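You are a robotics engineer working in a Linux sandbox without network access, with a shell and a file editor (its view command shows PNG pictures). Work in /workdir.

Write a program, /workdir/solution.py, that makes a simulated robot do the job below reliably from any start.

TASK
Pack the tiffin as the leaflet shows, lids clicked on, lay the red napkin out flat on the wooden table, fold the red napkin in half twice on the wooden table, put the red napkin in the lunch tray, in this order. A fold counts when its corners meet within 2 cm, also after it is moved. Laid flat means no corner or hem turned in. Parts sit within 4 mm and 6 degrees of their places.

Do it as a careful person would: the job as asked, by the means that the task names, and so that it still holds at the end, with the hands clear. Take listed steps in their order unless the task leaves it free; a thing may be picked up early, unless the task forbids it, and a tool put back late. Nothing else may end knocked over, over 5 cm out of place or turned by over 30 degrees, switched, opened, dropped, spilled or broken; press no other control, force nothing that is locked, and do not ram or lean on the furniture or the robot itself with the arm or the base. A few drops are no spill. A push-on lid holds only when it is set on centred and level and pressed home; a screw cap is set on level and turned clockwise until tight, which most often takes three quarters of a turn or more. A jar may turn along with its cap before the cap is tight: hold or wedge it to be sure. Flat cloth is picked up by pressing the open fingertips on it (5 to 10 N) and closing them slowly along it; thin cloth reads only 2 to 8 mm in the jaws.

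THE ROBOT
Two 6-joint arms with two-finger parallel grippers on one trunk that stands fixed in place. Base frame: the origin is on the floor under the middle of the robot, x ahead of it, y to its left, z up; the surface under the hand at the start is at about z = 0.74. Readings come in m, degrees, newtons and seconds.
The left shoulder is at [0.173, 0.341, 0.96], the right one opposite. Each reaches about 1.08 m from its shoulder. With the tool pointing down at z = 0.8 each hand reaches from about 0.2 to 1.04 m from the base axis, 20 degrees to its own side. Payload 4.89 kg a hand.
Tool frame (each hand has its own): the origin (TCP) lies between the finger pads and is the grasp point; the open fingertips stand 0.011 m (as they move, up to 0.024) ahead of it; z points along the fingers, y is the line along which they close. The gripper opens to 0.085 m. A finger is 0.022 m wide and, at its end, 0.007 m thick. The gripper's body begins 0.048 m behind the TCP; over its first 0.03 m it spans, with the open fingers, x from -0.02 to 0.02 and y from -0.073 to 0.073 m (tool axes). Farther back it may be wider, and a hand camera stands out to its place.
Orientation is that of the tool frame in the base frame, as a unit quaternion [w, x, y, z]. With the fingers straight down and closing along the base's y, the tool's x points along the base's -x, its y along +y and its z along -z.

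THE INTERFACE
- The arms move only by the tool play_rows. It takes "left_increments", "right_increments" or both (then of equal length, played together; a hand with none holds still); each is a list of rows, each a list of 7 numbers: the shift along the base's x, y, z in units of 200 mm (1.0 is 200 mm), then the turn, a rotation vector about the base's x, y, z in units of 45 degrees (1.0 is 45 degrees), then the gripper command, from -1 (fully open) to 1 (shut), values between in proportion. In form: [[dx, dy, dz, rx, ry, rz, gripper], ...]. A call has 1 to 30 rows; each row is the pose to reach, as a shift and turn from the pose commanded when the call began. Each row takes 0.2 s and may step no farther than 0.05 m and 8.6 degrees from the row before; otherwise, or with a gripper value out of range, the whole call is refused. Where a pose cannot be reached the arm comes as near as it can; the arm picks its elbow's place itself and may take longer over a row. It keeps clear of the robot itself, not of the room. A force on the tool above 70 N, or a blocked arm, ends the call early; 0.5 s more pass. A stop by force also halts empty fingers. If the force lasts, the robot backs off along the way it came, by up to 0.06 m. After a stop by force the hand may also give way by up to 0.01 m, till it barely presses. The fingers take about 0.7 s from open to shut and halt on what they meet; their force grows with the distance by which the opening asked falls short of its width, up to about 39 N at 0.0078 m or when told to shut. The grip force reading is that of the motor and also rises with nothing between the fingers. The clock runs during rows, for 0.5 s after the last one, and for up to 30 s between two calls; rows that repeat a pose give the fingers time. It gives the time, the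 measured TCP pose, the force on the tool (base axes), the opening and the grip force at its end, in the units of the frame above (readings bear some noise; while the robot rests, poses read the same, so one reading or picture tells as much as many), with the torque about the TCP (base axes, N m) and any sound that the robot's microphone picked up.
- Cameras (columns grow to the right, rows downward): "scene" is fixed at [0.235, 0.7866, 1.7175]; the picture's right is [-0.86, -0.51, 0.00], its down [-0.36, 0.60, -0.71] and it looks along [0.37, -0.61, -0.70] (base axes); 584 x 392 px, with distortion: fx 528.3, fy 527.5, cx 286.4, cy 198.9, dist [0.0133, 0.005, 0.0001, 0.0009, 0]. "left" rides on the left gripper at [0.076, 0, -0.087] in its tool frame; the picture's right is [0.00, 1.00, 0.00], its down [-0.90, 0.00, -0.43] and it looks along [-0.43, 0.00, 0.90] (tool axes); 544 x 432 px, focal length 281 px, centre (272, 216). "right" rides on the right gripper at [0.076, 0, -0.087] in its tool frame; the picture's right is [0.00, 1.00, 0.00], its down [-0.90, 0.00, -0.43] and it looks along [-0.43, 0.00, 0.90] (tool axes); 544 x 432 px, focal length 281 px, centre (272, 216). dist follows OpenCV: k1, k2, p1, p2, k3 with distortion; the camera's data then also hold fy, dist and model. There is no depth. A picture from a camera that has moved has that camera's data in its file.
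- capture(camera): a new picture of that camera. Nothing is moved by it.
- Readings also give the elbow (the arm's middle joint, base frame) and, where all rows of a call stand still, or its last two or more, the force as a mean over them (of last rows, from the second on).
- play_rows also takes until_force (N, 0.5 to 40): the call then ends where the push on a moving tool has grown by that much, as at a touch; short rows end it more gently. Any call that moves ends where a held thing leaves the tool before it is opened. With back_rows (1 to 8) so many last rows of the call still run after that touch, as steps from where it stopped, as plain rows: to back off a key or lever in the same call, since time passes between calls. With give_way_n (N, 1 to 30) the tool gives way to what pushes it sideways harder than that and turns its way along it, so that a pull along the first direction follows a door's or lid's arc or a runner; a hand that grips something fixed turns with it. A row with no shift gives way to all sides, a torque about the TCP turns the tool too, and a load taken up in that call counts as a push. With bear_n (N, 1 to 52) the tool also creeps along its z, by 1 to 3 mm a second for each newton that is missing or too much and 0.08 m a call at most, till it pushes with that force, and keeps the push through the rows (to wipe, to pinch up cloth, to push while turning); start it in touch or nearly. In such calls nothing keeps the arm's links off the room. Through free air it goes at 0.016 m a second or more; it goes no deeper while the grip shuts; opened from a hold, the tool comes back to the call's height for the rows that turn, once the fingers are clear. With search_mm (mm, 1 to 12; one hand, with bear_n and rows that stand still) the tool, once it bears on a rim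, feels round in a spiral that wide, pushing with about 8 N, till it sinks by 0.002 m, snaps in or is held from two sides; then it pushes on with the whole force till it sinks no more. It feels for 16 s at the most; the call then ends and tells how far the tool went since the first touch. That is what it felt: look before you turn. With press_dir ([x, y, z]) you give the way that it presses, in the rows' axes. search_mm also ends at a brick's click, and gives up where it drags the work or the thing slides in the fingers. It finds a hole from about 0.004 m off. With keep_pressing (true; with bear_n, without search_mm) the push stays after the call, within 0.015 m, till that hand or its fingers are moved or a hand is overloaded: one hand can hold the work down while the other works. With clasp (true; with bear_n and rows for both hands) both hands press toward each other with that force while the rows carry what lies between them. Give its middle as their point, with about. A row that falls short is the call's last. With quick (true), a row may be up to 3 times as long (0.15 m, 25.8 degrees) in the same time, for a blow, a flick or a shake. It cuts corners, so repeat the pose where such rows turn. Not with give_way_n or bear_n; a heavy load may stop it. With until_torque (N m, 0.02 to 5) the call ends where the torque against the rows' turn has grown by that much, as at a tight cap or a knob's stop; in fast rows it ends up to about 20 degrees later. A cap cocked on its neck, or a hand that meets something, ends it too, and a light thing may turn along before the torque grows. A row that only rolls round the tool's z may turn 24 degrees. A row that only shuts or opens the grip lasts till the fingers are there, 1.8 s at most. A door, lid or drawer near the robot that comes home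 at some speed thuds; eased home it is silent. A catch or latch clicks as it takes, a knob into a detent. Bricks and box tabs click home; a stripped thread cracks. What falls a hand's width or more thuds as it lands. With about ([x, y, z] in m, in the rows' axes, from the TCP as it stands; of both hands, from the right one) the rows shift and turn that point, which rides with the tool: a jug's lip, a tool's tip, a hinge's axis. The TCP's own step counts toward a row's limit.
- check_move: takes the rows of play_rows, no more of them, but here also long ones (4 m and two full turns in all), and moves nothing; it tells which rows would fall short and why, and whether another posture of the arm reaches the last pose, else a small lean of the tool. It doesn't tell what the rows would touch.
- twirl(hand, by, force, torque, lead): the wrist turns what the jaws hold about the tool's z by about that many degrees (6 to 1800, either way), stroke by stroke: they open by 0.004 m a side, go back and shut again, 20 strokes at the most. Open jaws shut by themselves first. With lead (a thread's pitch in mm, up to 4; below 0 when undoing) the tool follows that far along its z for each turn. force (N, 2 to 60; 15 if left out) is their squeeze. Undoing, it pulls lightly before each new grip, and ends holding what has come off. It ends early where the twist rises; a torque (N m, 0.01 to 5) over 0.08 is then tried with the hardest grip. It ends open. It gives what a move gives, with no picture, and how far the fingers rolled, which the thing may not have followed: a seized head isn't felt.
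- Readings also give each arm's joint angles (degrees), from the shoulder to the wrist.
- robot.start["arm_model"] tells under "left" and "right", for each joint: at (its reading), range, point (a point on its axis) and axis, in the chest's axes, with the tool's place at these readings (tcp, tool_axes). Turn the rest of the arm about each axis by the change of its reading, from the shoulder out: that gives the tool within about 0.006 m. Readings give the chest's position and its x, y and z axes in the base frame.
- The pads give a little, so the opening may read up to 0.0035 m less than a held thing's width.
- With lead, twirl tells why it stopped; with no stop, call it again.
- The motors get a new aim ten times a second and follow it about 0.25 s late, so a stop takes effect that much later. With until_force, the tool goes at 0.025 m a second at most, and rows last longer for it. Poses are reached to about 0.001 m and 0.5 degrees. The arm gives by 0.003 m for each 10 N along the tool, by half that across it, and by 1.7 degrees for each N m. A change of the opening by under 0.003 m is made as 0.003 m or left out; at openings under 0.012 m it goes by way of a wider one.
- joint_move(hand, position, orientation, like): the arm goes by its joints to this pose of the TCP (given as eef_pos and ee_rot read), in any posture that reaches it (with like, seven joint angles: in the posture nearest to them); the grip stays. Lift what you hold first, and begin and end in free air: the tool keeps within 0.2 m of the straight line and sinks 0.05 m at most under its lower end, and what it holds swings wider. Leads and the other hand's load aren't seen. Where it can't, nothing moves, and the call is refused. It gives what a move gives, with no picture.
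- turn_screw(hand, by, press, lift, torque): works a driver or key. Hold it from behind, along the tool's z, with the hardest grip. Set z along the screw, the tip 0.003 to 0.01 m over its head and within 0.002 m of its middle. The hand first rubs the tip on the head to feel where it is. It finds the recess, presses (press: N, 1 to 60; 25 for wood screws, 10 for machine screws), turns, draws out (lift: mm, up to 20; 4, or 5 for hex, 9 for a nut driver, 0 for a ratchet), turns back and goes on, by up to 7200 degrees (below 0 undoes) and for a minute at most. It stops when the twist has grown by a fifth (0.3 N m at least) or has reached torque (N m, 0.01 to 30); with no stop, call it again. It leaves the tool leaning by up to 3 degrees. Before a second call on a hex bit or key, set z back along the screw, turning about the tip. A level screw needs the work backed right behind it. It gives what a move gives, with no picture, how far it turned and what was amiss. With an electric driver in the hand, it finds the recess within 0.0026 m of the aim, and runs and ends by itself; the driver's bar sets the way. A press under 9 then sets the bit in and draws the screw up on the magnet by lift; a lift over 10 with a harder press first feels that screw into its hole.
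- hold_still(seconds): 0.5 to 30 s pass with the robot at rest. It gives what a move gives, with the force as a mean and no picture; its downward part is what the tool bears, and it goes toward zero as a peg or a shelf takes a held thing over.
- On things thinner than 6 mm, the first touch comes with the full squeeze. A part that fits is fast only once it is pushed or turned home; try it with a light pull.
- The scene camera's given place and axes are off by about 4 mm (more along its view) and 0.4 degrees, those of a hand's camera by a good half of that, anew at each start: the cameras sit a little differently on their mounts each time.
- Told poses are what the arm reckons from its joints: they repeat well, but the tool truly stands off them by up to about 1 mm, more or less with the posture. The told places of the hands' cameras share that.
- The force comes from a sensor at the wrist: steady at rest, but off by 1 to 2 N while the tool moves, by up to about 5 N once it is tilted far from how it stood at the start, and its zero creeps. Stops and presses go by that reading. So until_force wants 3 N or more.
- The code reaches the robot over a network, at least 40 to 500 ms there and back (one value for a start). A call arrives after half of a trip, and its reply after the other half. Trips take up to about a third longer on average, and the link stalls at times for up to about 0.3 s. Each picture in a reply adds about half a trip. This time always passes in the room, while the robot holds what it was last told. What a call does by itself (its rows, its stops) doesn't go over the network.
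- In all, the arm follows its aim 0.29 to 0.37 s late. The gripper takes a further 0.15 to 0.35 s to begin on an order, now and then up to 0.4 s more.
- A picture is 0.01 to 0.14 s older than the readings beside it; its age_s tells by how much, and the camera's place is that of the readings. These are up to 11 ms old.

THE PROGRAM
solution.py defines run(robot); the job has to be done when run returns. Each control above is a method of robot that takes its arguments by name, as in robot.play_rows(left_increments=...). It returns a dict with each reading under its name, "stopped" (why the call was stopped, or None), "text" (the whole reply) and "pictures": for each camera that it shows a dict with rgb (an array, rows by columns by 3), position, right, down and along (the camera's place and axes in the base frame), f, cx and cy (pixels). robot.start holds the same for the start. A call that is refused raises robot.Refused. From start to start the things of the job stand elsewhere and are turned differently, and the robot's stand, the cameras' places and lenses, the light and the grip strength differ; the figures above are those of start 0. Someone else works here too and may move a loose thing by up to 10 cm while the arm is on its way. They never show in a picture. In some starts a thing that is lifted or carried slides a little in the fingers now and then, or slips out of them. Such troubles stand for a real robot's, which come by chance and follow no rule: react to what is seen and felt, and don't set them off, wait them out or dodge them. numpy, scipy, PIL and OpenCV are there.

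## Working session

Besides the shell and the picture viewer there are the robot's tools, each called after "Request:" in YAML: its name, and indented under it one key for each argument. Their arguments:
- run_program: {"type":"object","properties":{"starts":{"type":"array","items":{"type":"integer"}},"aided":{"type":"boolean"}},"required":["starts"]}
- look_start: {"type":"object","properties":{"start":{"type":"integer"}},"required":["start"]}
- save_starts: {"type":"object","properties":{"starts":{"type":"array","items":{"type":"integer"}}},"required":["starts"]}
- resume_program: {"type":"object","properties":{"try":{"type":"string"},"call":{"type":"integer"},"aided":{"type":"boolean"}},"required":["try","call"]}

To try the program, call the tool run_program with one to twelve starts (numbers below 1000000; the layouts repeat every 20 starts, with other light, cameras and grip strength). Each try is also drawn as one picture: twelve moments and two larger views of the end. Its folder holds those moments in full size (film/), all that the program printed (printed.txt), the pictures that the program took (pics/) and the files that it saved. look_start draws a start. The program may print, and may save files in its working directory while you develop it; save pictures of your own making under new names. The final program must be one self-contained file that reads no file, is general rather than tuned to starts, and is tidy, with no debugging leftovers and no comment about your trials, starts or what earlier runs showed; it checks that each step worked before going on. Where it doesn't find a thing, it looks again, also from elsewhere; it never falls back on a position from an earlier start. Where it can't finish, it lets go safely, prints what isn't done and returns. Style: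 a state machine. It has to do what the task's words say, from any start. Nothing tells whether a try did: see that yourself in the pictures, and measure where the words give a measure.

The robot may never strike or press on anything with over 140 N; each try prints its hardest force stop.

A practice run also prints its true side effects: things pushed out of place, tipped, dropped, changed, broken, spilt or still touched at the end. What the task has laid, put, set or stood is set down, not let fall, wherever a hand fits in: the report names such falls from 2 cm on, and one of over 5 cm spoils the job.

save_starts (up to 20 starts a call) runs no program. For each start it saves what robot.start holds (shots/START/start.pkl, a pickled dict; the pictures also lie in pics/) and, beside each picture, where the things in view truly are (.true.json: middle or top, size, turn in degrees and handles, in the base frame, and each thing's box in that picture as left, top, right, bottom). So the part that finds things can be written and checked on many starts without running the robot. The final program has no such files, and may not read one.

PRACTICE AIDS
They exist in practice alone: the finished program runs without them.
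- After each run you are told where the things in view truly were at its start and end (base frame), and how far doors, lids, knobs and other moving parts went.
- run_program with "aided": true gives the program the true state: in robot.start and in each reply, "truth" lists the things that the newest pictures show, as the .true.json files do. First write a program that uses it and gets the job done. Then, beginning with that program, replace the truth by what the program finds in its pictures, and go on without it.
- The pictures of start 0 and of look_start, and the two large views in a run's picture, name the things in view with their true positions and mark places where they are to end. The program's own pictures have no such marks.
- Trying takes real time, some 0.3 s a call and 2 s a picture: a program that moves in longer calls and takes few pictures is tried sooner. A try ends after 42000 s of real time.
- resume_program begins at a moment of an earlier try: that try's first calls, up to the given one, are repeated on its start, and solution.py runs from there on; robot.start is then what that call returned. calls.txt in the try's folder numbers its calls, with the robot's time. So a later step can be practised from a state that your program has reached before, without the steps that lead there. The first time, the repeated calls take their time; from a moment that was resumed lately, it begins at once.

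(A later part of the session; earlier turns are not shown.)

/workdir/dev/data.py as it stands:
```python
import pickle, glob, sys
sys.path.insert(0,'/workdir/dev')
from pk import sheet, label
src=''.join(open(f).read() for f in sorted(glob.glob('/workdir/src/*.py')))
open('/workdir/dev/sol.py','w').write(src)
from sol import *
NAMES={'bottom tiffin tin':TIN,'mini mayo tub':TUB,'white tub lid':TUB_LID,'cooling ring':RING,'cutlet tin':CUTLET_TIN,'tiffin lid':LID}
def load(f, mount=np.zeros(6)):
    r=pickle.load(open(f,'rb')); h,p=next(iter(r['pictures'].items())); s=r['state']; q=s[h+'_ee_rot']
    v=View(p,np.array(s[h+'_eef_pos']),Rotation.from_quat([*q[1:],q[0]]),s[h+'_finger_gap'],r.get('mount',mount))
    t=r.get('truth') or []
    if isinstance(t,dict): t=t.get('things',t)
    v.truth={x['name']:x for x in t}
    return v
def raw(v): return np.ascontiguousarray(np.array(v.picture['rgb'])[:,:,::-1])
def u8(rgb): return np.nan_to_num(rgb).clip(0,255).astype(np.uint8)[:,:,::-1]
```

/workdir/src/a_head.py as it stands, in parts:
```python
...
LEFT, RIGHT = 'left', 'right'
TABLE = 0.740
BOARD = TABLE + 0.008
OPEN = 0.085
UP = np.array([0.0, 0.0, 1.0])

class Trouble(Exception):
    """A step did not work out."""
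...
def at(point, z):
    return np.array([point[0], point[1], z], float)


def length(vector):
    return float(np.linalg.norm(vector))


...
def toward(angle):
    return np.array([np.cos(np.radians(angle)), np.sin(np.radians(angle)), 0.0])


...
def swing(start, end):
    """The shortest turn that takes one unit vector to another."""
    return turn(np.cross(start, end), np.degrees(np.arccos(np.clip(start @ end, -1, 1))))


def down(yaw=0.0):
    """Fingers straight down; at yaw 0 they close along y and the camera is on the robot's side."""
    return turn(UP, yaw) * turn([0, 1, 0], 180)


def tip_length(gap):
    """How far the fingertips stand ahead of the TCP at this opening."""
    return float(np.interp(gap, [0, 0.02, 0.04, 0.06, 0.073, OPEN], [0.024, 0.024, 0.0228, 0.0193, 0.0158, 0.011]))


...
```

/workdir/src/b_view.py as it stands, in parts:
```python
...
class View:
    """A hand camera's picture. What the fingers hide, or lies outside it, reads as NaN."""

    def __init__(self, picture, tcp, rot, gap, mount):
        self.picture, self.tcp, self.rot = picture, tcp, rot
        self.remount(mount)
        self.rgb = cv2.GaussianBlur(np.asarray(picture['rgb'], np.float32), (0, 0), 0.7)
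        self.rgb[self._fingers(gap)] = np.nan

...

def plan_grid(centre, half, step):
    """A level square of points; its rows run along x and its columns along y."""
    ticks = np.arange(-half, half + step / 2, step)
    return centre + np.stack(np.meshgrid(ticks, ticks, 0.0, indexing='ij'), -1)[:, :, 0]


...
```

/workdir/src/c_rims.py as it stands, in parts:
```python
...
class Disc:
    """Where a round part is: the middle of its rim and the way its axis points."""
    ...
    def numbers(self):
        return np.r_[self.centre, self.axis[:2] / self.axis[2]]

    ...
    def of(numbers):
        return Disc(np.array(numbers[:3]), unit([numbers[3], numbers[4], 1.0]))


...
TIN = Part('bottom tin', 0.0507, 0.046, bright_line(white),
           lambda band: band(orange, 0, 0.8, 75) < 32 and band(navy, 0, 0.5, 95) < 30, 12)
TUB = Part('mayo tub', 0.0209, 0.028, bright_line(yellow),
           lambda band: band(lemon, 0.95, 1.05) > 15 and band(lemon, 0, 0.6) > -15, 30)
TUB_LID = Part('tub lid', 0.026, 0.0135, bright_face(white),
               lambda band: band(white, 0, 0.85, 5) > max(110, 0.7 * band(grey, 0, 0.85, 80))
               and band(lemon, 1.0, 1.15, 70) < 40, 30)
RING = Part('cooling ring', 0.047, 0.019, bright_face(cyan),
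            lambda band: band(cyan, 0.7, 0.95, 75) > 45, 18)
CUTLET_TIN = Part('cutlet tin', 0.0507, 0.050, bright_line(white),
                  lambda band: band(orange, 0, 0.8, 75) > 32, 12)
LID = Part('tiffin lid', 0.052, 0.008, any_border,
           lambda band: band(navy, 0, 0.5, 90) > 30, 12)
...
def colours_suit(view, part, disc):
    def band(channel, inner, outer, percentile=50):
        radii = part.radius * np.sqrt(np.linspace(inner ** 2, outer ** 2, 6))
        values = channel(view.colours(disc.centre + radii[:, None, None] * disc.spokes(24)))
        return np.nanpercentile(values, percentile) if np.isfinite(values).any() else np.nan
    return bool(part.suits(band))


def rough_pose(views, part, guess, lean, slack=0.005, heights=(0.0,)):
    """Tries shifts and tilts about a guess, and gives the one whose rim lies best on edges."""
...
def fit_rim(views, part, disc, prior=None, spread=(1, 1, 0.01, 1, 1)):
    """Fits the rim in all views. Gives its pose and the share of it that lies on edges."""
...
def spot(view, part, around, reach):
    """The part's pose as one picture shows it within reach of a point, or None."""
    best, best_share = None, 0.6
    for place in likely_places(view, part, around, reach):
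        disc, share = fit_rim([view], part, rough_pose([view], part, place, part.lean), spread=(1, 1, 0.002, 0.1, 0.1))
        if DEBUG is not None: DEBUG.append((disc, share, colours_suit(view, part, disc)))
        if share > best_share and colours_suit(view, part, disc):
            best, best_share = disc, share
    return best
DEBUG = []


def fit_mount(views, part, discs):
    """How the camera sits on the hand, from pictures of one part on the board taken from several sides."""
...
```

```bash
cd /workdir && python3 - <<'E'
s=open('src/b_view.py').read()
s=s.replace("def __init__(self, picture, tcp, rot, gap, mount):","def __init__(self, picture, tcp, rot, gap, mount, gains):")
s=s.replace("""        self.rgb = cv2.GaussianBlur(np.asarray(picture['rgb'], np.float32), (0, 0), 0.7)
""","""        balanced = np.minimum(np.asarray(picture['rgb']) * gains, 255 * gains.min())
        self.rgb = cv2.GaussianBlur(balanced.astype(np.float32), (0, 0), 0.7)
""")
s=s.replace('''def plan_grid(''','''class Camera:
    """What is learnt about a hand camera: how it sits on its mount, and its colour cast."""
    WOOD = np.array([1.0, 0.82, 0.62])

    def __init__(self):
        self.mount = np.zeros(6)
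        self.wood_sum = self.WOOD.copy()

    def view(self, picture, tcp, rot, gap):
        colours = np.asarray(picture['rgb'], float)[::3, ::3].reshape(-1, 3)
        r, g, b = colours.T
        wood = colours[(r > 120) & (r < 245) & (g > 0.68 * r) & (g < r) & (b > 0.35 * r) & (b < 0.85 * g)]
        if len(wood):
            self.wood_sum += len(wood) * np.median(wood / wood[:, :1], 0)
        gains = self.WOOD / self.wood_sum
        return View(picture, tcp, rot, gap, self.mount, gains / gains[1])


def plan_grid(''')
open('src/b_view.py','w').write(s)
s=open('src/c_rims.py').read()
s=s.replace("0.0209,","0.02045,").replace("'tub lid', 0.026,","'tub lid', 0.02545,")
s=s.replace("        if DEBUG is not None: DEBUG.append((disc, share, colours_suit(view, part, disc)))\n","        DEBUG.append((disc, share, colours_suit(view, part, disc)))  #DBG\n").replace("DEBUG = []\n","DEBUG = []  #DBG\n")
open('src/c_rims.py','w').write(s)
s=open('dev/data.py').read()
s=s.replace("v=View(p,np.array(s[h+'_eef_pos']),Rotation.from_quat([*q[1:],q[0]]),s[h+'_finger_gap'],r.get('mount',mount))",
"cam=Camera(); cam.mount=r.get('mount',mount); cam.wood_sum=r.get('wood_sum',cam.wood_sum).copy()\n    v=cam.view(p,np.array(s[h+'_eef_pos']),Rotation.from_quat([*q[1:],q[0]]),s[h+'_finger_gap']); v.state=s")
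open('dev/data.py','w').write(s)
E
cat > src/d_rig.py <<'E'
# ---------------------------------------------------------------- moving the arms

@dataclass
class Pose:
    pos: np.ndarray
    rot: Rotation
    gap: float

    def shifted(self, shift):
        return Pose(self.pos + shift, self.rot, self.gap)

    def at_height(self, z):
        return Pose(at(self.pos, z), self.rot, self.gap)

    def opened(self, gap):
        return Pose(self.pos, self.rot, gap)


class Rig:
    """Moves the hands to absolute poses, and keeps the latest readings and sounds."""

    def __init__(self, robot):
        self.robot, self.readings = robot, robot.start
        self.cameras = {LEFT: Camera(), RIGHT: Camera()}
        self.aims = {hand: Pose(self.pos(hand), self.rot(hand), min(self.gap(hand), OPEN)) for hand in self.cameras}
        self.sounds = ''

    def pos(self, hand):
        return np.array(self.readings[hand + '_eef_pos'], float)

    def rot(self, hand):
        return Rotation.from_quat(np.roll(self.readings[hand + '_ee_rot'], -1))

    def gap(self, hand):
        return float(self.readings[hand + '_finger_gap'])

    def force(self, hand):
        return np.array(self.readings[hand + '_contact_force'], float)

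    def here(self, hand):
        return Pose(self.pos(hand), self.rot(hand), self.aims[hand].gap)

    def look(self, hand):
        reply = self.robot.capture(camera=hand)
        keep(self, hand, reply)  #DBG
        return self.cameras[hand].view(reply['pictures'][hand], self.pos(hand), self.rot(hand), self.gap(hand))

    def _row(self, hand, goal, share):
        aim = self.aims[hand]
        shift, twist = (goal.pos - aim.pos) / 0.2, (goal.rot * aim.rot.inv()).as_rotvec(degrees=True) / 45
        grip = 1 - 2 * (aim.gap + share * (goal.gap - aim.gap)) / OPEN
        return [float(value) for value in (*shift * share, *twist * share, np.clip(grip, -1, 1))]

    def reaches(self, hand, pose):
        reply = self.robot.check_move(**{hand + '_increments': [self._row(hand, pose, 1)]})
        return 'fall short' not in reply['text']

    def play(self, goals, step=0.045, rows=1, hold=0, **options):
        """Moves the hands together on straight lines. Gives the reason if the robot stopped early."""
        while True:
            count = rows
            for hand, goal in goals.items():
                angle = np.degrees((goal.rot * self.aims[hand].rot.inv()).magnitude())
                count = max(count, int(np.ceil(max(length(goal.pos - self.aims[hand].pos) / step, angle / 8.4))))
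            now = min(count, 30 - hold)
            shares = [row / count for row in range(1, now + 1)] + [now / count] * hold
            self.readings = self.robot.play_rows(**options, **{
                hand + '_increments': [self._row(hand, goal, share) for share in shares] for hand, goal in goals.items()})
            self.sounds += str(self.readings.get('heard', ''))
            for hand, goal in goals.items():
                on_goal = length(self.pos(hand) - goal.pos) < 0.0015 and (self.rot(hand) * goal.rot.inv()).magnitude() < 0.015
                as_told = on_goal and not self.readings['stopped'] and 'bear_n' not in options
                self.aims[hand] = goal if as_told else self.here(hand).opened(goal.gap)
            played(self, goals, options)  #DBG
            if self.readings['stopped'] or now == count:
                return self.readings['stopped']

    def move(self, goals, step=0.045, within=0.004):
        """Moves through free air and makes sure that the hands arrive."""
        for _ in range(3):
            stopped = self.play(goals, step)
            if stopped and 'left the tool' not in stopped:
                raise Trouble('a hand met something on its way')
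            if not stopped and all(length(self.pos(hand) - goal.pos) < within for hand, goal in goals.items()):
                return
        raise Trouble('a hand cannot get to where it should')

    def travel(self, goals, clear, step=0.045, within=0.004):
        """Goes up to a clear height, across, and down again."""
        low = {hand: self.aims[hand].at_height(clear) for hand in goals if self.pos(hand)[2] < clear - 0.01}
        if low:
            self.move(low, min(step, 0.03), within=0.03)
        if any(goal.pos[2] < clear - 0.01 for goal in goals.values()):
            self.move({hand: goal.at_height(max(goal.pos[2], clear)) for hand, goal in goals.items()}, step, 0.05)
        self.move(goals, step, within)

    def feel(self, goals, force=4.0, step=0.004):
        """Moves slowly until the goal or a touch. Says whether it touched."""
        return bool(self.play(goals, step, until_force=force))

    def grip(self, hands, gap, rows=1, **options):
        self.play({hand: self.aims[hand].opened(gap) for hand in hands}, rows=rows, hold=1, **options)

    def press(self, hands, force, rows=5, **options):
        self.play({hand: self.aims[hand] for hand in hands}, rows=rows, bear_n=force, press_dir=[0, 0, -1], **options)


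E
cat > src/e_tiffin.py <<'E'
# ---------------------------------------------------------------- packing the tiffin

@dataclass(frozen=True)
class Grasp:
    entry: float        # opening on the way down
    squeeze: float      # opening asked for to hold the part
    width: float        # what the jaws then read
    release: float      # opening that lets it go
    depth: float        # of the fingertips under the traced rim
    seat: float         # height of that rim over the bottom tin's rim, once the part is in its place
    top: float = 0.0    # of the part's highest point over the traced rim
    side: float = 0.0   # of the jaws from the part's axis


GRASPS = {
    TIN: Grasp(0.024, 0.0, 0.004, 0.018, 0.018, 0.0, side=0.0505),
    TUB: Grasp(0.060, 0.039, 0.0435, 0.052, 0.015, -0.014),
    TUB_LID: Grasp(0.066, 0.047, 0.0515, 0.059, 0.010, -0.008),
    RING: Grasp(0.016, 0.048, 0.048, 0.028, 0.005, -0.023, top=0.002),
    CUTLET_TIN: Grasp(0.022, 0.0, 0.004, 0.018, 0.018, 0.043, side=0.0505),
    LID: Grasp(0.050, 0.0, 0.026, 0.045, -0.011, 0.0445, top=0.026),
}
LOOKOUTS = [(0.52, 0.27, 1.10), (0.55, 0.40, 1.05), (0.55, 0.14, 1.05), (0.72, 0.36, 1.02), (0.72, 0.18, 1.02),
            (0.42, 0.30, 1.02), (0.60, -0.02, 1.08), (0.60, 0.55, 1.08)]
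CLICKS = ('snap', 'click')


class Tiffin:
    """Packs the tiffin with the left hand."""

    def __init__(self, rig):
        self.rig = rig
        self.places = {}    # part: where it was last seen
        self.packed = []
        self.held = None    # the part in the jaws and its pose in the tool's axes

    # -- looking

    def top(self):
        """Height of the highest part that is not in the hand."""
        tops = [disc.centre[2] + GRASPS[part].top for part, disc in self.places.items()
                if not (self.held and self.held[0] is part)]
        return max(tops + [BOARD + CUTLET_TIN.height])

    def look_from(self, pos, yaw=0.0):
        self.rig.travel({LEFT: Pose(np.array(pos), down(yaw), OPEN)}, self.top() + 0.045, within=0.15)
        return self.rig.look(LEFT)

    def heights(self, part):
        """Heights at which the part's rim may be: on the board, or anywhere up to over its seat."""
        known = [self.places[part].centre[2]] if part in self.places else []
        loose = BOARD + part.height
        upper = max(BOARD + TIN.height + GRASPS[part].seat, loose + TIN.height * (part is not TIN))
        return known + list(np.arange(loose, upper + 0.01, 0.014)) if known else [loose]

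    def spot(self, view, part, around, reach):
        for z in self.heights(part):
            disc = spot(view, part, at(around, z), reach)
            if disc:
                return disc
        return None

    def survey(self):
        """Looks over the table until every part has been seen."""
        for lookout in LOOKOUTS:
            view = self.look_from(lookout)
            for part in GRASPS:
                disc = part not in self.places and self.spot(view, part, view.tcp + [0.1, 0, 0], 0.33)
                if disc:
                    self.places[part] = disc
            if len(self.places) == len(GRASPS):
                return
        raise Trouble('not found: ' + ', '.join(part.name for part in GRASPS if part not in self.places))

    def close_views(self, part, guess, yaws):
        """Pictures of the part from close by and from several sides, with its pose in each; None if it is not there."""
        views, discs = [], []
        for yaw in yaws:
            view = self.look_from(at(guess.centre, max(guess.centre[2] + 0.08, self.top() + 0.045)), yaw)
            disc = self.spot(view, part, guess.centre, 0.03)
            if not disc:
                return None
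            views.append(view)
            discs.append(disc)
        return views, discs

    def find(self, part, yaws):
        """Close views of the part where it was, else wherever a wider look shows it."""
        last = self.places[part].centre
        found = self.close_views(part, self.places[part], yaws)
        for lookout in [at(last - [0.04, 0, 0], 1.0)] + LOOKOUTS:
            if found:
                break
            view = self.look_from(lookout)
            guess = self.spot(view, part, view.tcp + [0.06, 0, 0], 0.25)
            found = guess and self.close_views(part, guess, yaws)
        if not found:
            raise Trouble(f'the {part.name} is not to be seen')
        return found

    def measure(self, part):
        """The part's pose from two sides."""
        views, discs = self.find(part, (-60, 0))
        guess = Disc.of(np.mean([disc.numbers() for disc in discs], 0))
        guess = rough_pose(views, part, guess, 12, 0.003, np.arange(-0.008, 0.009, 0.002))
        disc, share = fit_rim(views, part, guess)
        report(self.rig, 'measure', part, disc, share)  #DBG
        if share < 0.5:
            raise Trouble(f'the pictures of the {part.name} do not agree')
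        if np.radians(disc.tilt) * 2 * part.radius < 0.6 * (BOARD - TABLE):
            disc.axis = UP
        self.places[part] = disc
        return disc

    def calibrate(self):
        """Finds out how the camera sits on the hand."""
        views, discs = self.find(CUTLET_TIN, (70, -10, -90))
        fits = [fit_rim([view], CUTLET_TIN, disc)[0] for view, disc in zip(views, discs)]
        mount, disc = fit_mount(views, CUTLET_TIN, fits)
        report(self.rig, f'mount {mount * 1000}', CUTLET_TIN, disc, fit_rim(views, CUTLET_TIN, disc)[1])  #DBG
        if length(mount[:3]) > 0.015 or fit_rim(views, CUTLET_TIN, disc)[1] < 0.6:
            raise Trouble('the pictures for the camera check do not agree')
        self.rig.cameras[LEFT].mount = mount
        self.places[CUTLET_TIN] = disc

    def follow(self, view, part, disc, slack=0.004, lean=0, heights=(0.0,), spread=(1, 1, 0.0002, 0.005, 0.005)):
        """The part's pose in a new picture if it is about where it was, else None."""
        found, share = fit_rim([view], part, rough_pose([view], part, disc, lean, slack, heights), disc, spread)
        report(self.rig, f'follow {(found.centre - disc.centre) * 1000}', part, found, share)  #DBG
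        return found if share > 0.5 else None

    # -- picking up

    def grasp_pose(self, part, disc):
        """The way of holding the part that leaves the fingers most room and turns the wrist least."""
        grasp = GRASPS[part]
        tip = tip_length(grasp.width)
        half = max(grasp.entry, grasp.squeeze) / 2
        outline = [[x, side * (half + out), tip - back] for x in (-0.012, 0.012) for side in (-1, 1)
                   for out, back in ((0.008, 0.0), (0.015, 0.03), (0.032, 0.05))] + [[0.1, 0, -0.065]]

        def merit(pose):
            points = pose.pos + pose.rot.apply(outline)
            room = [0.012, 3 * (points[:, 2].min() - TABLE)]
            for other, place in self.places.items():
                if other is not part:
                    beside = np.linalg.norm((points - place.centre)[:, :2], axis=-1) - other.radius
                    over = points[:, 2] - place.centre[2] - GRASPS[other].top
                    room.append(np.maximum(np.abs(beside) if GRASPS[other].side else beside, over).min())
            stretch = max(0, length(pose.pos[:2] - ARM_BASES[LEFT]) - 0.84)
            return min(room) - 0.002 * (pose.rot * down().inv()).magnitude() - 0.2 * stretch

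        poses = []
        for yaw in range(-90, 91, 15):
            rot = swing(UP, disc.axis) * down(yaw)
            for side in (-grasp.side, grasp.side):
                poses.append(Pose(disc.centre + rot.apply([0, side, grasp.depth - tip]), rot, grasp.entry))
        return max(poses, key=merit)

    def pick(self, part, disc):
        rig, grasp = self.rig, GRASPS[part]
        pose = self.grasp_pose(part, disc)
        above = pose.shifted(disc.axis * (grasp.depth + grasp.top + 0.035))
        rig.travel({LEFT: above}, self.top() + 0.04, step=0.03)
        touched = rig.feel({LEFT: pose}, step=0.005)
        now = self.follow(rig.look(LEFT), part, disc)
        if not now or length(now.centre - disc.centre) > 0.003 or (touched and length(rig.pos(LEFT) - pose.pos) > 0.004):
            raise Trouble(f'the {part.name} is not between the fingers')
        if touched:
            rig.play({LEFT: rig.here(LEFT).shifted(0.003 * disc.axis)})
        rig.grip([LEFT], grasp.squeeze, rows=3)
        if abs(rig.gap(LEFT) - grasp.width) > 0.003:
            rig.grip([LEFT], grasp.squeeze)
        if abs(rig.gap(LEFT) - grasp.width) > 0.003:
            rig.grip([LEFT], grasp.entry)
            raise Trouble(f'the jaws did not close on the {part.name}')
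        centre = rig.rot(LEFT).inv().apply(disc.centre - rig.pos(LEFT))
        centre[1] = np.sign(centre[1]) * grasp.side
        self.held = part, Disc(centre, -UP)

    def in_hand(self):
        """Where the held part should be, by the way it was gripped."""
        rot, local = self.rig.rot(LEFT), self.held[1]
        return Disc(self.rig.pos(LEFT) + rot.apply(local.centre), rot.apply(local.axis))

    def check_hold(self, view):
        """Makes sure that the part is still in the jaws, and notes how it has slid in them."""
        rig, part = self.rig, self.held[0]
        expected = self.in_hand()
        seen = self.follow(view, part, expected, 0.006, 18, np.arange(-0.009, 0.004, 0.003), (1, 1, 0.002, 0.05, 0.05))
        if abs(rig.gap(LEFT) - GRASPS[part].width) > 0.003 or (part is RING and not seen):
            self.held = None
            raise Trouble(f'the {part.name} slipped out of the fingers')
        if seen and (length(seen.centre - expected.centre) > 0.002 or length(seen.axis - expected.axis) > 0.06):
            back = rig.rot(LEFT).inv()
            self.held = part, Disc(back.apply(seen.centre - rig.pos(LEFT)), back.apply(seen.axis))

    # -- setting down

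    def carrying(self, centre):
        """The pose that holds the part level with the middle of its rim at a point."""
        aim, local = self.rig.aims[LEFT], self.held[1]
        rot = swing(aim.rot.apply(local.axis), UP) * aim.rot
        return Pose(centre - rot.apply(local.centre), rot, aim.gap)

    def carry(self, point):
        """Carries the part low over the others to above a point."""
        pose = self.carrying(at(point, self.top() + self.held[0].height + 0.012))
        self.rig.travel({LEFT: pose}, pose.pos[2], step=0.02, within=0.0015)

    def let_go(self):
        rig, grasp = self.rig, GRASPS[self.held[0]]
        rig.grip([LEFT], grasp.release, rows=3)
        self.held = None
        away = rig.rot(LEFT).apply([0, 0, -(grasp.depth + grasp.top + 0.025)])
        rig.play({LEFT: rig.here(LEFT).shifted(away)}, step=0.008)

    def set_down(self, point):
        """Stands the held part on whatever is under a point."""
        part = self.held[0]
        self.carry(point)
        self.rig.feel({LEFT: self.carrying(at(point, TABLE + part.height - 0.004))})
        self.places[part] = self.in_hand()
        self.let_go()

    def seat(self, part):
        """Where the middle of the part's rim belongs."""
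        return self.places[TIN].centre + GRASPS[part].seat * UP

    def follow_stack(self, view, reach=0.0):
        """Notes where the stack stands by its uppermost tin. Gives how far it has moved; None if it is not seen."""
        part = CUTLET_TIN if CUTLET_TIN in self.packed else TIN
        was = Disc(self.seat(part), UP)
        now = self.follow(view, part, was) or (reach and spot(view, part, was.centre, reach))
        if not now:
            return None
        shift = at(now.centre - was.centre, 0)
        if length(shift) > 0.0012:
            for moved in [TIN] + self.packed:
                self.places[moved] = Disc(self.places[moved].centre + shift, UP)
        return length(shift)

    def lower_into_place(self, part, nudge):
        """Lowers the held part until it rests. Says whether it went home."""
        rig, goal = self.rig, self.seat(part) + nudge
        if part is RING:
            # The fingers are inside the ring, so they can only go down as far as the tub's lid.
            pose = self.carrying(goal).at_height(self.seat(TUB_LID)[2] + tip_length(GRASPS[RING].release))
            rig.feel({LEFT: pose}, step=0.003)
            short = max(rig.pos(LEFT)[2] - pose.pos[2] - 0.002, 0)
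        else:
            rig.feel({LEFT: self.carrying(goal - 0.005 * UP)}, step=0.003)
            short = self.in_hand().centre[2] - goal[2]
        moved = self.follow_stack(rig.look(LEFT))
        print('   short', round(short * 1000, 1), 'moved', moved)  #DBG
        return short < 0.003 and moved is not None and moved < 0.003

    def insert(self, part):
        nudges = [0.0015 * toward(way) for way in (0, 180, 90, 270)]
        for nudge in [np.zeros(3)] * 3 + nudges:
            self.carry(self.seat(part) + nudge)
            view = self.rig.look(LEFT)
            self.check_hold(view)
            moved = self.follow_stack(view, 0.12)
            if moved is None:
                raise Trouble('the tin is no longer where it was')
            if moved > 0.004:
                continue
            self.carry(self.seat(part) + nudge)
            if self.lower_into_place(part, nudge):
                self.places[part] = Disc(self.seat(part), UP)
                return self.let_go()
        raise Trouble(f'the {part.name} does not go into its place')

    def sits(self, part, disc):
        miss = disc.centre - self.seat(part)
        return length(miss[:2]) < 0.004 and abs(miss[2]) < 0.004 and disc.tilt < 5

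    # -- the steps

    def stand_tin(self):
        """Makes sure that the bottom tin stands level, and wholly on the board."""
        disc = self.measure(TIN)
        return True

    def put(self, part):
        """Puts a part in its place. Says whether it is seen to sit there."""
        disc = self.measure(part)
        if length((disc.centre - self.seat(part))[:2]) < 0.01:
            self.follow_stack(self.rig.look(LEFT))
        if self.sits(part, disc):
            self.packed.append(part)
            return True
        self.pick(part, disc)
        self.insert(part)
        return False

    def click(self, part):
        """Presses on the middle of a lid, harder and harder, until it is heard to snap."""
        rig = self.rig
        top = self.places[part].centre + GRASPS[part].top * UP
        pose = Pose(top + tip_length(0) * UP, down(), 0.0)
        rig.travel({LEFT: pose.shifted(0.03 * UP)}, self.top() + 0.04)
        rig.grip([LEFT], 0.0)
        if not rig.feel({LEFT: pose.shifted(-0.006 * UP)}):
            raise Trouble(f'the {part.name} is not under the fingers')
        for force in (20, 30, 40, 52):
            rig.press([LEFT], force, rows=6)
            if any(sound in rig.sounds for sound in CLICKS):
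                break
        rig.play({LEFT: pose.shifted(0.05 * UP)}, step=0.01)
        return any(sound in rig.sounds for sound in CLICKS)


E
cat > src/z_run.py <<'E'
def run(robot):
    rig = Rig(robot)
    rig.move({RIGHT: Pose(np.array([0.5, -0.35, 1.05]), down(), OPEN)})
    t = Tiffin(rig)
    t.survey(); t.calibrate(); t.stand_tin()
    for part in (TUB, TUB_LID, RING, CUTLET_TIN, LID):
        rig.sounds = ''
        for k in range(6):
            try:
                if t.put(part): break
            except Trouble as e:
                print('TROUBLE', e)
                if t.held: t.set_down(t.places[part].centre)
                rig.play({LEFT: rig.here(LEFT).shifted(0.05 * UP)}, step=0.01)
        else:
            return print('FAILED', part.name)
        if part in (TUB_LID, LID): print('CLICK', t.click(part))
    print('DONE')
E
sed -i 's/^UP = np.array(\[0.0, 0.0, 1.0\])/&\nARM_BASES = {LEFT: np.array([0.06, 0.42]), RIGHT: np.array([0.06, -0.42])}/' src/a_head.py
cat > dev/hook.py <<'E'


# ---- development hooks
import pickle, builtins
np.set_printoptions(precision=1, suppress=True, linewidth=200)
_log = open('log.txt', 'w'); _n = [0]; _truth = {}
def print(*a):
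    builtins.print(*a, file=_log, flush=True)
    if str(a[0])[:1] != ' ': builtins.print(*a)
def _tr(r):
    t = r.get('truth') or []
    if isinstance(t, dict): t = t.get('things', t)
    _truth.update({x['name']: x for x in t})
def keep(rig, hand, reply):
    _n[0] += 1; _tr(reply); c = rig.cameras[hand]
    pickle.dump(dict(reply, mount=c.mount, wood_sum=c.wood_sum, state={k: v for k, v in rig.readings.items() if k not in ('pictures', 'arm_model')}), open(f'cap_{_n[0]:03d}.pkl', 'wb'))
    print(f'  pic {_n[0]} {hand}')
def played(rig, goals, options):
    l = rig.readings; _tr(l)
    for h in goals:
        print(f"      t={l['time_s']} {h[0]} p={l[h+'_eef_pos']} e={(rig.pos(h)-goals[h].pos)*1000} F={l[h+'_contact_force']} g={l[h+'_finger_gap']}/{l[h+'_finger_force']}", {k: v for k, v in options.items() if k != 'press_dir'} or '', l.get('heard', ''), (l['stopped'] or '')[10:85], 'REACH' if 'out of reach' in l['text'] else '')
_N = {'bottom tin': ('bottom tiffin tin', .023), 'mayo tub': ('mini mayo tub', .014), 'tub lid': ('white tub lid', .0068), 'cooling ring': ('cooling ring', .0085), 'cutlet tin': ('cutlet tin', .025), 'tiffin lid': ('tiffin lid', -.009)}
def report(rig, tag, part, disc, share):
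    n, h = _N[part.name]; t = _truth.get(n)
    print(f'  {tag} {part.name} {disc.centre*1000} tilt {disc.tilt:.1f} share {share:.2f}', f"ERR {(disc.centre-h*disc.axis-t['centre'])*1000} truetilt {t['tilt']}" if t else '')
E
cat > dev/build.sh <<'E'
#!/bin/bash
# build.sh [run file]: development build;  build.sh final: clean build
cd /workdir
if [ "$1" = final ]; then cat src/*.py | grep -v '#DBG' > solution.py; else cat src/*.py dev/hook.py $1 > solution.py; fi
python3 -m py_compile solution.py && wc -l solution.py; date
E
chmod +x dev/build.sh; dev/build.sh
```

```text
821 solution.py
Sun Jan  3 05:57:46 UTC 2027
```

Request:
run_program:
  starts: [0,23,24,28,31,35]
  aided: true

```text
start 0: the program ran to its end; ended at 333 s after 208 calls; force stops 0; side effects: none; picture: runs/021_start0/film.png
truly, at the start (base frame, m): bottom tiffin tin middle [0.676, 0.269, 0.771], turned -90.0 degrees; mini mayo tub middle [0.575, 0.343, 0.762], turned 104.0 degrees; cooling ring middle [0.681, 0.401, 0.758], turned -90.0 degrees; cutlet tin middle [0.814, 0.269, 0.773], turned -90.0 degrees; white tub lid middle [0.556, 0.26, 0.755], turned -48.0 degrees; tiffin lid middle [0.814, 0.399, 0.765], turned -90.0 degrees; red napkin middle [0.734, 0.007, 0.754], its own corners [[0.901, 0.091, 0.741], [0.894, -0.089, 0.744], [0.569, -0.078, 0.741], [0.573, 0.087, 0.742]], 40% lying open; wooden table top [0.892, 0.005, 0.74], turned -90.0 degrees; lunch tray top [0.665, -0.324, 0.744], turned -89.0 degrees; lunch tray middle [0.665, -0.324, 0.749], turned -89.0 degrees
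truly, at the end (base frame, m): bottom tiffin tin middle [0.68, 0.271, 0.771], turned -90.0 degrees; mini mayo tub middle [0.681, 0.27, 0.766], turned 101.0 degrees; cooling ring middle [0.681, 0.401, 0.758], turned -90.0 degrees; cutlet tin middle [0.814, 0.269, 0.773], turned -90.0 degrees; white tub lid middle [0.706, 0.27, 0.774], turned -66.0 degrees; tiffin lid middle [0.814, 0.399, 0.765], turned -90.0 degrees; red napkin middle [0.734, 0.007, 0.754], its own corners [[0.901, 0.091, 0.741], [0.894, -0.089, 0.744], [0.569, -0.078, 0.741], [0.573, 0.087, 0.742]], 40% lying open; lunch tray top [0.665, -0.324, 0.744], turned -89.0 degrees; lunch tray middle [0.665, -0.324, 0.749], turned -89.0 degrees
TROUBLE the mayo tub is not between the fingers
TROUBLE the tub lid is not between the fingers
TROUBLE the tub lid is not between the fingers
TROUBLE the tub lid does not go into its place
TROUBLE the tub lid is not to be seen
TROUBLE the tub lid is not to be seen
FAILED tub lid

start 23: the program ran to its end; ended at 200 s after 127 calls; force stops 0; side effects: none; picture: runs/021_start23/film.png
truly, at the start (base frame, m): bottom tiffin tin middle [0.576, 0.169, 0.771], turned -90.0 degrees; mini mayo tub middle [0.46, 0.103, 0.76], turned 32.0 degrees; cooling ring middle [0.581, 0.301, 0.758], turned -90.0 degrees; cutlet tin middle [0.714, 0.169, 0.773], turned -90.0 degrees; white tub lid middle [0.443, 0.223, 0.755], turned 40.0 degrees; tiffin lid middle [0.714, 0.299, 0.765], turned -90.0 degrees; red napkin middle [0.634, -0.093, 0.754], its own corners [[0.801, -0.009, 0.741], [0.794, -0.189, 0.744], [0.469, -0.178, 0.741], [0.473, -0.013, 0.742]], 40% lying open; wooden table top [0.792, -0.095, 0.74], turned -90.0 degrees; lunch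 tray top [0.591, -0.423, 0.744], turned -90.0 degrees; tiffin board middle [0.606, 0.233, 0.744], turned -90.0 degrees; lunch tray middle [0.591, -0.423, 0.749], turned -90.0 degrees; tiffin leaflet middle [0.981, 0.025, 0.873], turned -90.0 degrees
truly, at the end (base frame, m): bottom tiffin tin middle [0.576, 0.169, 0.771], turned -90.0 degrees; mini mayo tub middle [0.577, 0.168, 0.766], turned 33.0 degrees; cooling ring middle [0.577, 0.169, 0.762], turned -90.0 degrees; cutlet tin middle [0.714, 0.169, 0.773], turned -90.0 degrees; white tub lid middle [0.577, 0.168, 0.779], turned 40.0 degrees; tiffin lid middle [0.714, 0.299, 0.765], turned -90.0 degrees; red napkin middle [0.634, -0.093, 0.754], its own corners [[0.801, -0.009, 0.741], [0.794, -0.189, 0.744], [0.469, -0.178, 0.741], [0.473, -0.013, 0.742]], 40% lying open; wooden table top [0.792, -0.095, 0.74], turned -90.0 degrees; lunch tray top [0.591, -0.423, 0.744], turned -90.0 degrees; tiffin board middle [0.606, 0.233, 0.744], turned -90.0 degrees; lunch tray middle [0.591, -0.423, 0.749], turned -90.0 degrees; tiffin leaflet middle [0.981, 0.025, 0.873], turned -90.0 degrees
TROUBLE the tub lid is not between the fingers
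TROUBLE the tub lid is not between the fingers
CLICK True
TROUBLE the pictures of the cooling ring do not agree
TROUBLE the pictures of the cooling ring do not agree
TROUBLE the pictures of the cooling ring do not agree
TROUBLE the pictures of the cooling ring do not agree
TROUBLE the pictures of the cooling ring do not agree
FAILED cooling ring

start 24: the program ran to its end; ended at 298 s after 151 calls; force stops 0; side effects: none; picture: runs/021_start24/film.png
truly, at the start (base frame, m): bottom tiffin tin middle [0.724, 0.169, 0.771], turned -91.0 degrees; mini mayo tub middle [0.609, 0.326, 0.762], turned 130.0 degrees; cooling ring middle [0.731, 0.301, 0.758], turned -91.0 degrees; cutlet tin middle [0.862, 0.166, 0.773], turned -91.0 degrees; white tub lid middle [0.597, 0.098, 0.751], turned -172.0 degrees; tiffin lid middle [0.864, 0.296, 0.765], turned -91.0 degrees; red napkin middle [0.784, -0.093, 0.754], its own corners [[0.951, -0.009, 0.741], [0.944, -0.188, 0.744], [0.619, -0.178, 0.741], [0.623, -0.013, 0.742]], 40% lying open; wooden table top [0.943, -0.095, 0.74], turned -90.0 degrees; lunch tray top [0.741, -0.423, 0.744], turned -90.0 degrees; lunch tray middle [0.741, -0.423, 0.749], turned -90.0 degrees
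truly, at the end (base frame, m): bottom tiffin tin middle [0.724, 0.169, 0.771], turned -91.0 degrees; mini mayo tub middle [0.724, 0.17, 0.766], turned 131.0 degrees; cooling ring middle [0.723, 0.168, 0.762], turned -91.0 degrees; cutlet tin middle [0.862, 0.166, 0.773], turned -91.0 degrees; white tub lid middle [0.724, 0.17, 0.779], turned -174.0 degrees; tiffin lid middle [0.864, 0.296, 0.765], turned -91.0 degrees; red napkin middle [0.784, -0.093, 0.754], its own corners [[0.951, -0.009, 0.741], [0.944, -0.188, 0.744], [0.619, -0.178, 0.741], [0.623, -0.013, 0.742]], 40% lying open; lunch tray top [0.741, -0.423, 0.744], turned -90.0 degrees; tiffin board middle [0.755, 0.232, 0.744], turned -91.0 degrees; lunch tray middle [0.741, -0.423, 0.749], turned -90.0 degrees; tiffin leaflet middle [1.131, 0.025, 0.873], turned -90.0 degrees
TROUBLE the tub lid is not between the fingers
CLICK True
TROUBLE the cooling ring is not between the fingers
TROUBLE the pictures of the cooling ring do not agree
TROUBLE the pictures of the cooling ring do not agree
TROUBLE the pictures of the cooling ring do not agree
TROUBLE the pictures of the cooling ring do not agree
FAILED cooling ring

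start 28: the program crashed; ended at 27 s after 13 calls; force stops 0; side effects: none; picture: runs/021_start28/film.png
truly, at the start (base frame, m): bottom tiffin tin middle [0.626, 0.169, 0.771], turned -90.0 degrees; mini mayo tub middle [0.48, 0.306, 0.759], turned 49.0 degrees; cooling ring middle [0.631, 0.301, 0.758], turned -90.0 degrees; cutlet tin middle [0.764, 0.169, 0.773], turned -90.0 degrees; white tub lid middle [0.511, 0.089, 0.751], turned 173.0 degrees; tiffin lid middle [0.764, 0.299, 0.765], turned -90.0 degrees; red napkin middle [0.684, -0.093, 0.754], its own corners [[0.851, -0.009, 0.741], [0.844, -0.189, 0.744], [0.519, -0.178, 0.741], [0.523, -0.013, 0.742]], 40% lying open; wooden table top [0.842, -0.095, 0.74], turned -90.0 degrees; lunch tray top [0.641, -0.423, 0.744], turned -90.0 degrees; lunch tray middle [0.641, -0.423, 0.749], turned -90.0 degrees; tiffin board middle [0.656, 0.233, 0.744], turned -90.0 degrees
truly, at the end (base frame, m): bottom tiffin tin middle [0.626, 0.169, 0.771], turned -90.0 degrees; mini mayo tub middle [0.48, 0.306, 0.759], turned 49.0 degrees; cooling ring middle [0.631, 0.301, 0.758], turned -90.0 degrees; cutlet tin middle [0.764, 0.169, 0.773], turned -90.0 degrees; white tub lid middle [0.511, 0.089, 0.751], turned 173.0 degrees; tiffin lid middle [0.764, 0.299, 0.765], turned -90.0 degrees; red napkin middle [0.684, -0.093, 0.754], its own corners [[0.851, -0.009, 0.741], [0.844, -0.189, 0.744], [0.519, -0.178, 0.741], [0.523, -0.013, 0.742]], 40% lying open; wooden table top [0.842, -0.095, 0.74], turned -90.0 degrees; lunch tray top [0.641, -0.423, 0.744], turned -90.0 degrees; tiffin board middle [0.656, 0.233, 0.744], turned -90.0 degrees; tiffin leaflet middle [1.031, 0.025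, 0.873], turned -90.0 degrees; lunch tray middle [0.641, -0.423, 0.749], turned -90.0 degrees
Traceback (most recent call last):
  File "solution.py", line 783, in run
    t.survey(); t.calibrate(); t.stand_tin()
                ~~~~~~~~~~~^^
  File "solution.py", line 586, in calibrate
    raise Trouble('the pictures for the camera check do not agree')
<run_path>.Trouble: the pictures for the camera check do not agree

start 31: the program ran to its end; ended at 269 s after 150 calls; force stops 0; side effects: none; picture: runs/021_start31/film.png
truly, at the start (base frame, m): bottom tiffin tin middle [0.577, 0.216, 0.771], turned -87.0 degrees; mini mayo tub middle [0.472, 0.372, 0.762], turned -89.0 degrees; cooling ring middle [0.576, 0.348, 0.758], turned -87.0 degrees; cutlet tin middle [0.715, 0.223, 0.773], turned -87.0 degrees; white tub lid middle [0.438, 0.252, 0.754], turned 176.0 degrees; tiffin lid middle [0.709, 0.353, 0.765], turned -87.0 degrees; red napkin middle [0.634, -0.043, 0.754], its own corners [[0.801, 0.041, 0.741], [0.794, -0.139, 0.744], [0.469, -0.128, 0.741], [0.473, 0.037, 0.742]], 40% lying open; wooden table top [0.792, -0.045, 0.74], turned -90.0 degrees; lunch tray top [0.591, -0.373, 0.744], turned -90.0 degrees; tiffin board middle [0.604, 0.282, 0.744], turned -87.0 degrees; lunch tray middle [0.591, -0.373, 0.749], turned -90.0 degrees
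truly, at the end (base frame, m): bottom tiffin tin middle [0.577, 0.216, 0.771], turned -87.0 degrees; mini mayo tub middle [0.579, 0.216, 0.766], turned -88.0 degrees; cooling ring middle [0.576, 0.348, 0.758], turned -87.0 degrees; cutlet tin middle [0.715, 0.223, 0.773], turned -87.0 degrees; white tub lid middle [0.579, 0.216, 0.78], turned 176.0 degrees; tiffin lid middle [0.709, 0.353, 0.765], turned -87.0 degrees; red napkin middle [0.634, -0.043, 0.754], its own corners [[0.801, 0.041, 0.741], [0.794, -0.139, 0.744], [0.469, -0.128, 0.741], [0.473, 0.037, 0.742]], 40% lying open; wooden table top [0.792, -0.045, 0.74], turned -90.0 degrees; lunch tray top [0.591, -0.373, 0.744], turned -90.0 degrees; tiffin board middle [0.604, 0.282, 0.744], turned -87.0 degrees; lunch tray middle [0.591, -0.373, 0.749], turned -90.0 degrees; tiffin leaflet middle [0.981, 0.075, 0.873], turned -90.0 degrees
TROUBLE the tub lid is not between the fingers
TROUBLE the tub lid is not between the fingers
TROUBLE the tub lid is not between the fingers
TROUBLE the tub lid is not between the fingers
TROUBLE the tub lid does not go into its place
FAILED tub lid

start 35: the program ran to its end; ended at 175 s after 121 calls; force stops 0; side effects: none; picture: runs/021_start35/film.png
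truly, at the start (base frame, m): bottom tiffin tin middle [0.576, 0.169, 0.771], turned -90.0 degrees; mini mayo tub middle [0.438, 0.098, 0.759], turned -68.0 degrees; cooling ring middle [0.581, 0.301, 0.758], turned -90.0 degrees; cutlet tin middle [0.714, 0.169, 0.773], turned -90.0 degrees; white tub lid middle [0.478, 0.334, 0.755], turned 176.0 degrees; tiffin lid middle [0.714, 0.299, 0.765], turned -90.0 degrees; red napkin middle [0.634, -0.093, 0.754], its own corners [[0.801, -0.009, 0.741], [0.794, -0.189, 0.744], [0.469, -0.178, 0.741], [0.473, -0.013, 0.742]], 40% lying open; wooden table top [0.792, -0.095, 0.74], turned -90.0 degrees; lunch tray top [0.591, -0.423, 0.744], turned -90.0 degrees; tiffin board middle [0.606, 0.233, 0.744], turned -90.0 degrees; lunch tray middle [0.591, -0.423, 0.749], turned -90.0 degrees
truly, at the end (base frame, m): bottom tiffin tin middle [0.576, 0.169, 0.771], turned -90.0 degrees; mini mayo tub middle [0.576, 0.168, 0.766], turned -70.0 degrees; cooling ring middle [0.577, 0.168, 0.762], turned -90.0 degrees; cutlet tin middle [0.714, 0.169, 0.773], turned -90.0 degrees; white tub lid middle [0.576, 0.168, 0.779], turned 175.0 degrees; tiffin lid middle [0.714, 0.299, 0.765], turned -90.0 degrees; red napkin middle [0.634, -0.093, 0.754], its own corners [[0.801, -0.009, 0.741], [0.794, -0.189, 0.744], [0.469, -0.178, 0.741], [0.473, -0.013, 0.742]], 40% lying open; lunch tray top [0.591, -0.423, 0.744], turned -90.0 degrees; tiffin board middle [0.606, 0.233, 0.744], turned -90.0 degrees; lunch tray middle [0.591, -0.423, 0.749], turned -90.0 degrees; tiffin leaflet middle [0.981, 0.025, 0.873], turned -90.0 degrees
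TROUBLE the tub lid is not between the fingers
CLICK True
TROUBLE the cooling ring is not between the fingers
TROUBLE the pictures of the cooling ring do not agree
TROUBLE the pictures of the cooling ring do not agree
TROUBLE the pictures of the cooling ring do not agree
TROUBLE the pictures of the cooling ring do not agree
FAILED cooling ring
```

```bash
cd /workdir; for s in 31 28; do echo == $s; grep -v '^      ' runs/021_start$s/log.txt | tr '\n' ' ' | sed 's/  pic/\npic/g; s/ left//g; s/   */ /g' | grep -v '^pic [0-9]* *$' | cut -c1-230 | head -24; done; grep -h mount runs/021*/log.txt
```

```text
== 31

pic 4 mount [ 2.4 2.9 7. -3. 1.5 0.4] cutlet tin [714.8 223.7 798.1] tilt 1.1 share 0.69 ERR [-0.4 1.2 0.1] truetilt 0 
pic 6 measure bottom tin [576.8 216.5 793.9] tilt 0.1 share 0.79 ERR [-0.2 0.5 -0.1] truetilt 0 
pic 8 measure mayo tub [471.1 372.6 776.1] tilt 0.5 share 1.00 ERR [-0.9 0.5 0.1] truetilt 0 
pic 9 follow [ 0.3 -0.6 -0.3] mayo tub [471.3 372. 775.8] tilt 0.3 share 0.98 ERR [-0.7 0. -0.2] truetilt 0 
pic 10 follow [ 0.2 -0.3 0.1] mayo tub [576.3 215.6 837.9] tilt 0.6 share 0.96 ERR [-0.8 0.7 -0.1] truetilt 0 follow [0.3 0.2 0.1] bottom tin [577.1 216.7 794. ] tilt 0.1 share 0.82 ERR [0.1 0.7 0. ] truetilt 0 
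pic 11 follow [ 0.7 -0. -0. ] bottom tin [577.5 216.5 793.9] tilt 0.3 share 0.88 ERR [ 0.4 0.6 -0.1] truetilt 0 short 0.1 moved 0.0006517902908538516 
pic 13 measure mayo tub [577. 216.4 779.1] tilt 0.8 share 1.00 ERR [ 0.2 0.4 -0.9] truetilt 0 
pic 14 follow [0.4 0.2 0.2] bottom tin [577.2 216.7 794.1] tilt 0.2 share 0.96 ERR [0.2 0.8 0.1] truetilt 0 
pic 16 measure tub lid [436.4 252.7 759.7] tilt 17.7 share 0.99 ERR [ 0.4 0.3 -0.8] truetilt 18 
pic 17 follow [-1.9 0.2 0.2] tub lid [434.5 253. 759.9] tilt 18.2 share 0.36 ERR [-1.4 0.6 -0.5] truetilt 18 TROUBLE the tub lid is not between the fingers 
pic 19 measure tub lid [436.4 252.9 759.8] tilt 17.0 share 0.97 ERR [ 0.3 0.4 -0.7] truetilt 18 
pic 20 follow [-1.3 0.7 0.1] tub lid [435. 253.6 759.9] tilt 17.4 share 0.41 ERR [-1. 1.1 -0.6] truetilt 18 TROUBLE the tub lid is not between the fingers 
pic 22 measure tub lid [436.4 252.9 760. ] tilt 16.0 share 1.00 ERR [ 0.2 0.5 -0.5] truetilt 18 
pic 23 follow [1. 0.4 0. ] tub lid [437.4 253.4 760. ] tilt 16.2 share 0.41 ERR [ 1.3 1. -0.5] truetilt 18 TROUBLE the tub lid is not between the fingers 
pic 25 measure tub lid [436.6 253. 759.4] tilt 17.4 share 0.94 ERR [ 0.6 0.5 -1.1] truetilt 18 
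pic 26 follow [-1.2 0.4 0.3] tub lid [435.4 253.4 759.7] tilt 17.9 share 0.41 ERR [-0.5 0.9 -0.7] truetilt 18 TROUBLE the tub lid is not between the fingers 
pic 28 measure tub lid [436.5 252.9 759.8] tilt 17.9 share 1.00 ERR [ 0.6 0.4 -0.7] truetilt 18 
pic 29 follow [-0.4 1.2 0.1] tub lid [436.1 254.1 759.9] tilt 18.2 share 0.52 ERR [ 0.2 1.6 -0.6] truetilt 18 
pic 30 follow [-4. 0.6 6.6] tub lid [572.3 216.8 829.9] tilt 5.3 share 0.71 ERR [-4.1 1.3 5.1] truetilt 5 follow [0.5 0. 0.2] bottom tin [577.3 216.5 794.1] tilt 0.2 share 0.84 ERR [0.3 0.5 0.1] truetilt 0 
pic 31 follow [ 0.2 -0.1 0.3] bottom tin [577. 216.4 794.2] tilt 0.3 share 0.87 ERR [-0.1 0.5 0.2] truetilt 0 short 12.4 moved 0.00023792286368110307 
pic 32 follow [-4.7 2.3 3.4] tub lid [571.9 219.2 827.4] tilt 7.7 share 0.56 ERR [-11. 4.4 8.6] truetilt 8 follow [0.6 0.2 0.3] bottom tin [577.4 216.7 794.2] tilt 0.5 share 0.85 ERR [0.5 0.6 0.2] truetilt 0 
pic 33 follow [0.1 0.4 0.2] bottom tin [576.9 216.9 794.2] tilt 0.1 share 0.70 ERR [-0.1 0.9 0.2] truetilt 0 short 13.9 moved 0.00042236601838724515 
pic 34 follow [ 1.9 -0.3 -2.3] tub lid [578.1 216.2 821.7] tilt 1.4 share 0.58 ERR [-9.9 4. 4.9] truetilt 3 follow [0.5 0.1 0.1] bottom tin [577.3 216.6 794. ] tilt 0.4 share 0.80 ERR [ 0.4 0.5 -0. ] truetilt 0 
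== 28

pic 6 mount [ 2.1 0.2 0.1 -2.3 1.2 0.3] cutlet tin [763. 170.4 798. ] tilt 3.1 share 0.54 ERR [-0.4 0.1 0. ] truetilt 0 
  mount [ 0.6 -1.8  3.  -0.1  0.8  0.3] cutlet tin [814.4 269.1 798.1] tilt 0.7 share 0.69 ERR [0.3 0.4 0.1] truetilt 0
  mount [ 3.2 -0.1 -3.2 -0.9  1.6  0.3] cutlet tin [713.8 169.5 797.9] tilt 0.7 share 0.62 ERR [-0.3  0.8 -0.1] truetilt 0
  mount [ 2.4 -1.3  0.5 -0.5  3.8  1.5] cutlet tin [862.3 165.4 798. ] tilt 0.3 share 0.74 ERR [ 0.4 -0.5  0. ] truetilt 0
  mount [ 2.1  0.2  0.1 -2.3  1.2  0.3] cutlet tin [763.  170.4 798. ] tilt 3.1 share 0.54 ERR [-0.4  0.1  0. ] truetilt 0
  mount [ 2.4  2.9  7.  -3.   1.5  0.4] cutlet tin [714.8 223.7 798.1] tilt 1.1 share 0.69 ERR [-0.4  1.2  0.1] truetilt 0
  mount [ 3.1  0.3 -0.8 -2.5  2.6  0.8] cutlet tin [714.3 168.7 798. ] tilt 0.2 share 0.65 ERR [ 0.3 -0.2 -0. ] truetilt 0
```

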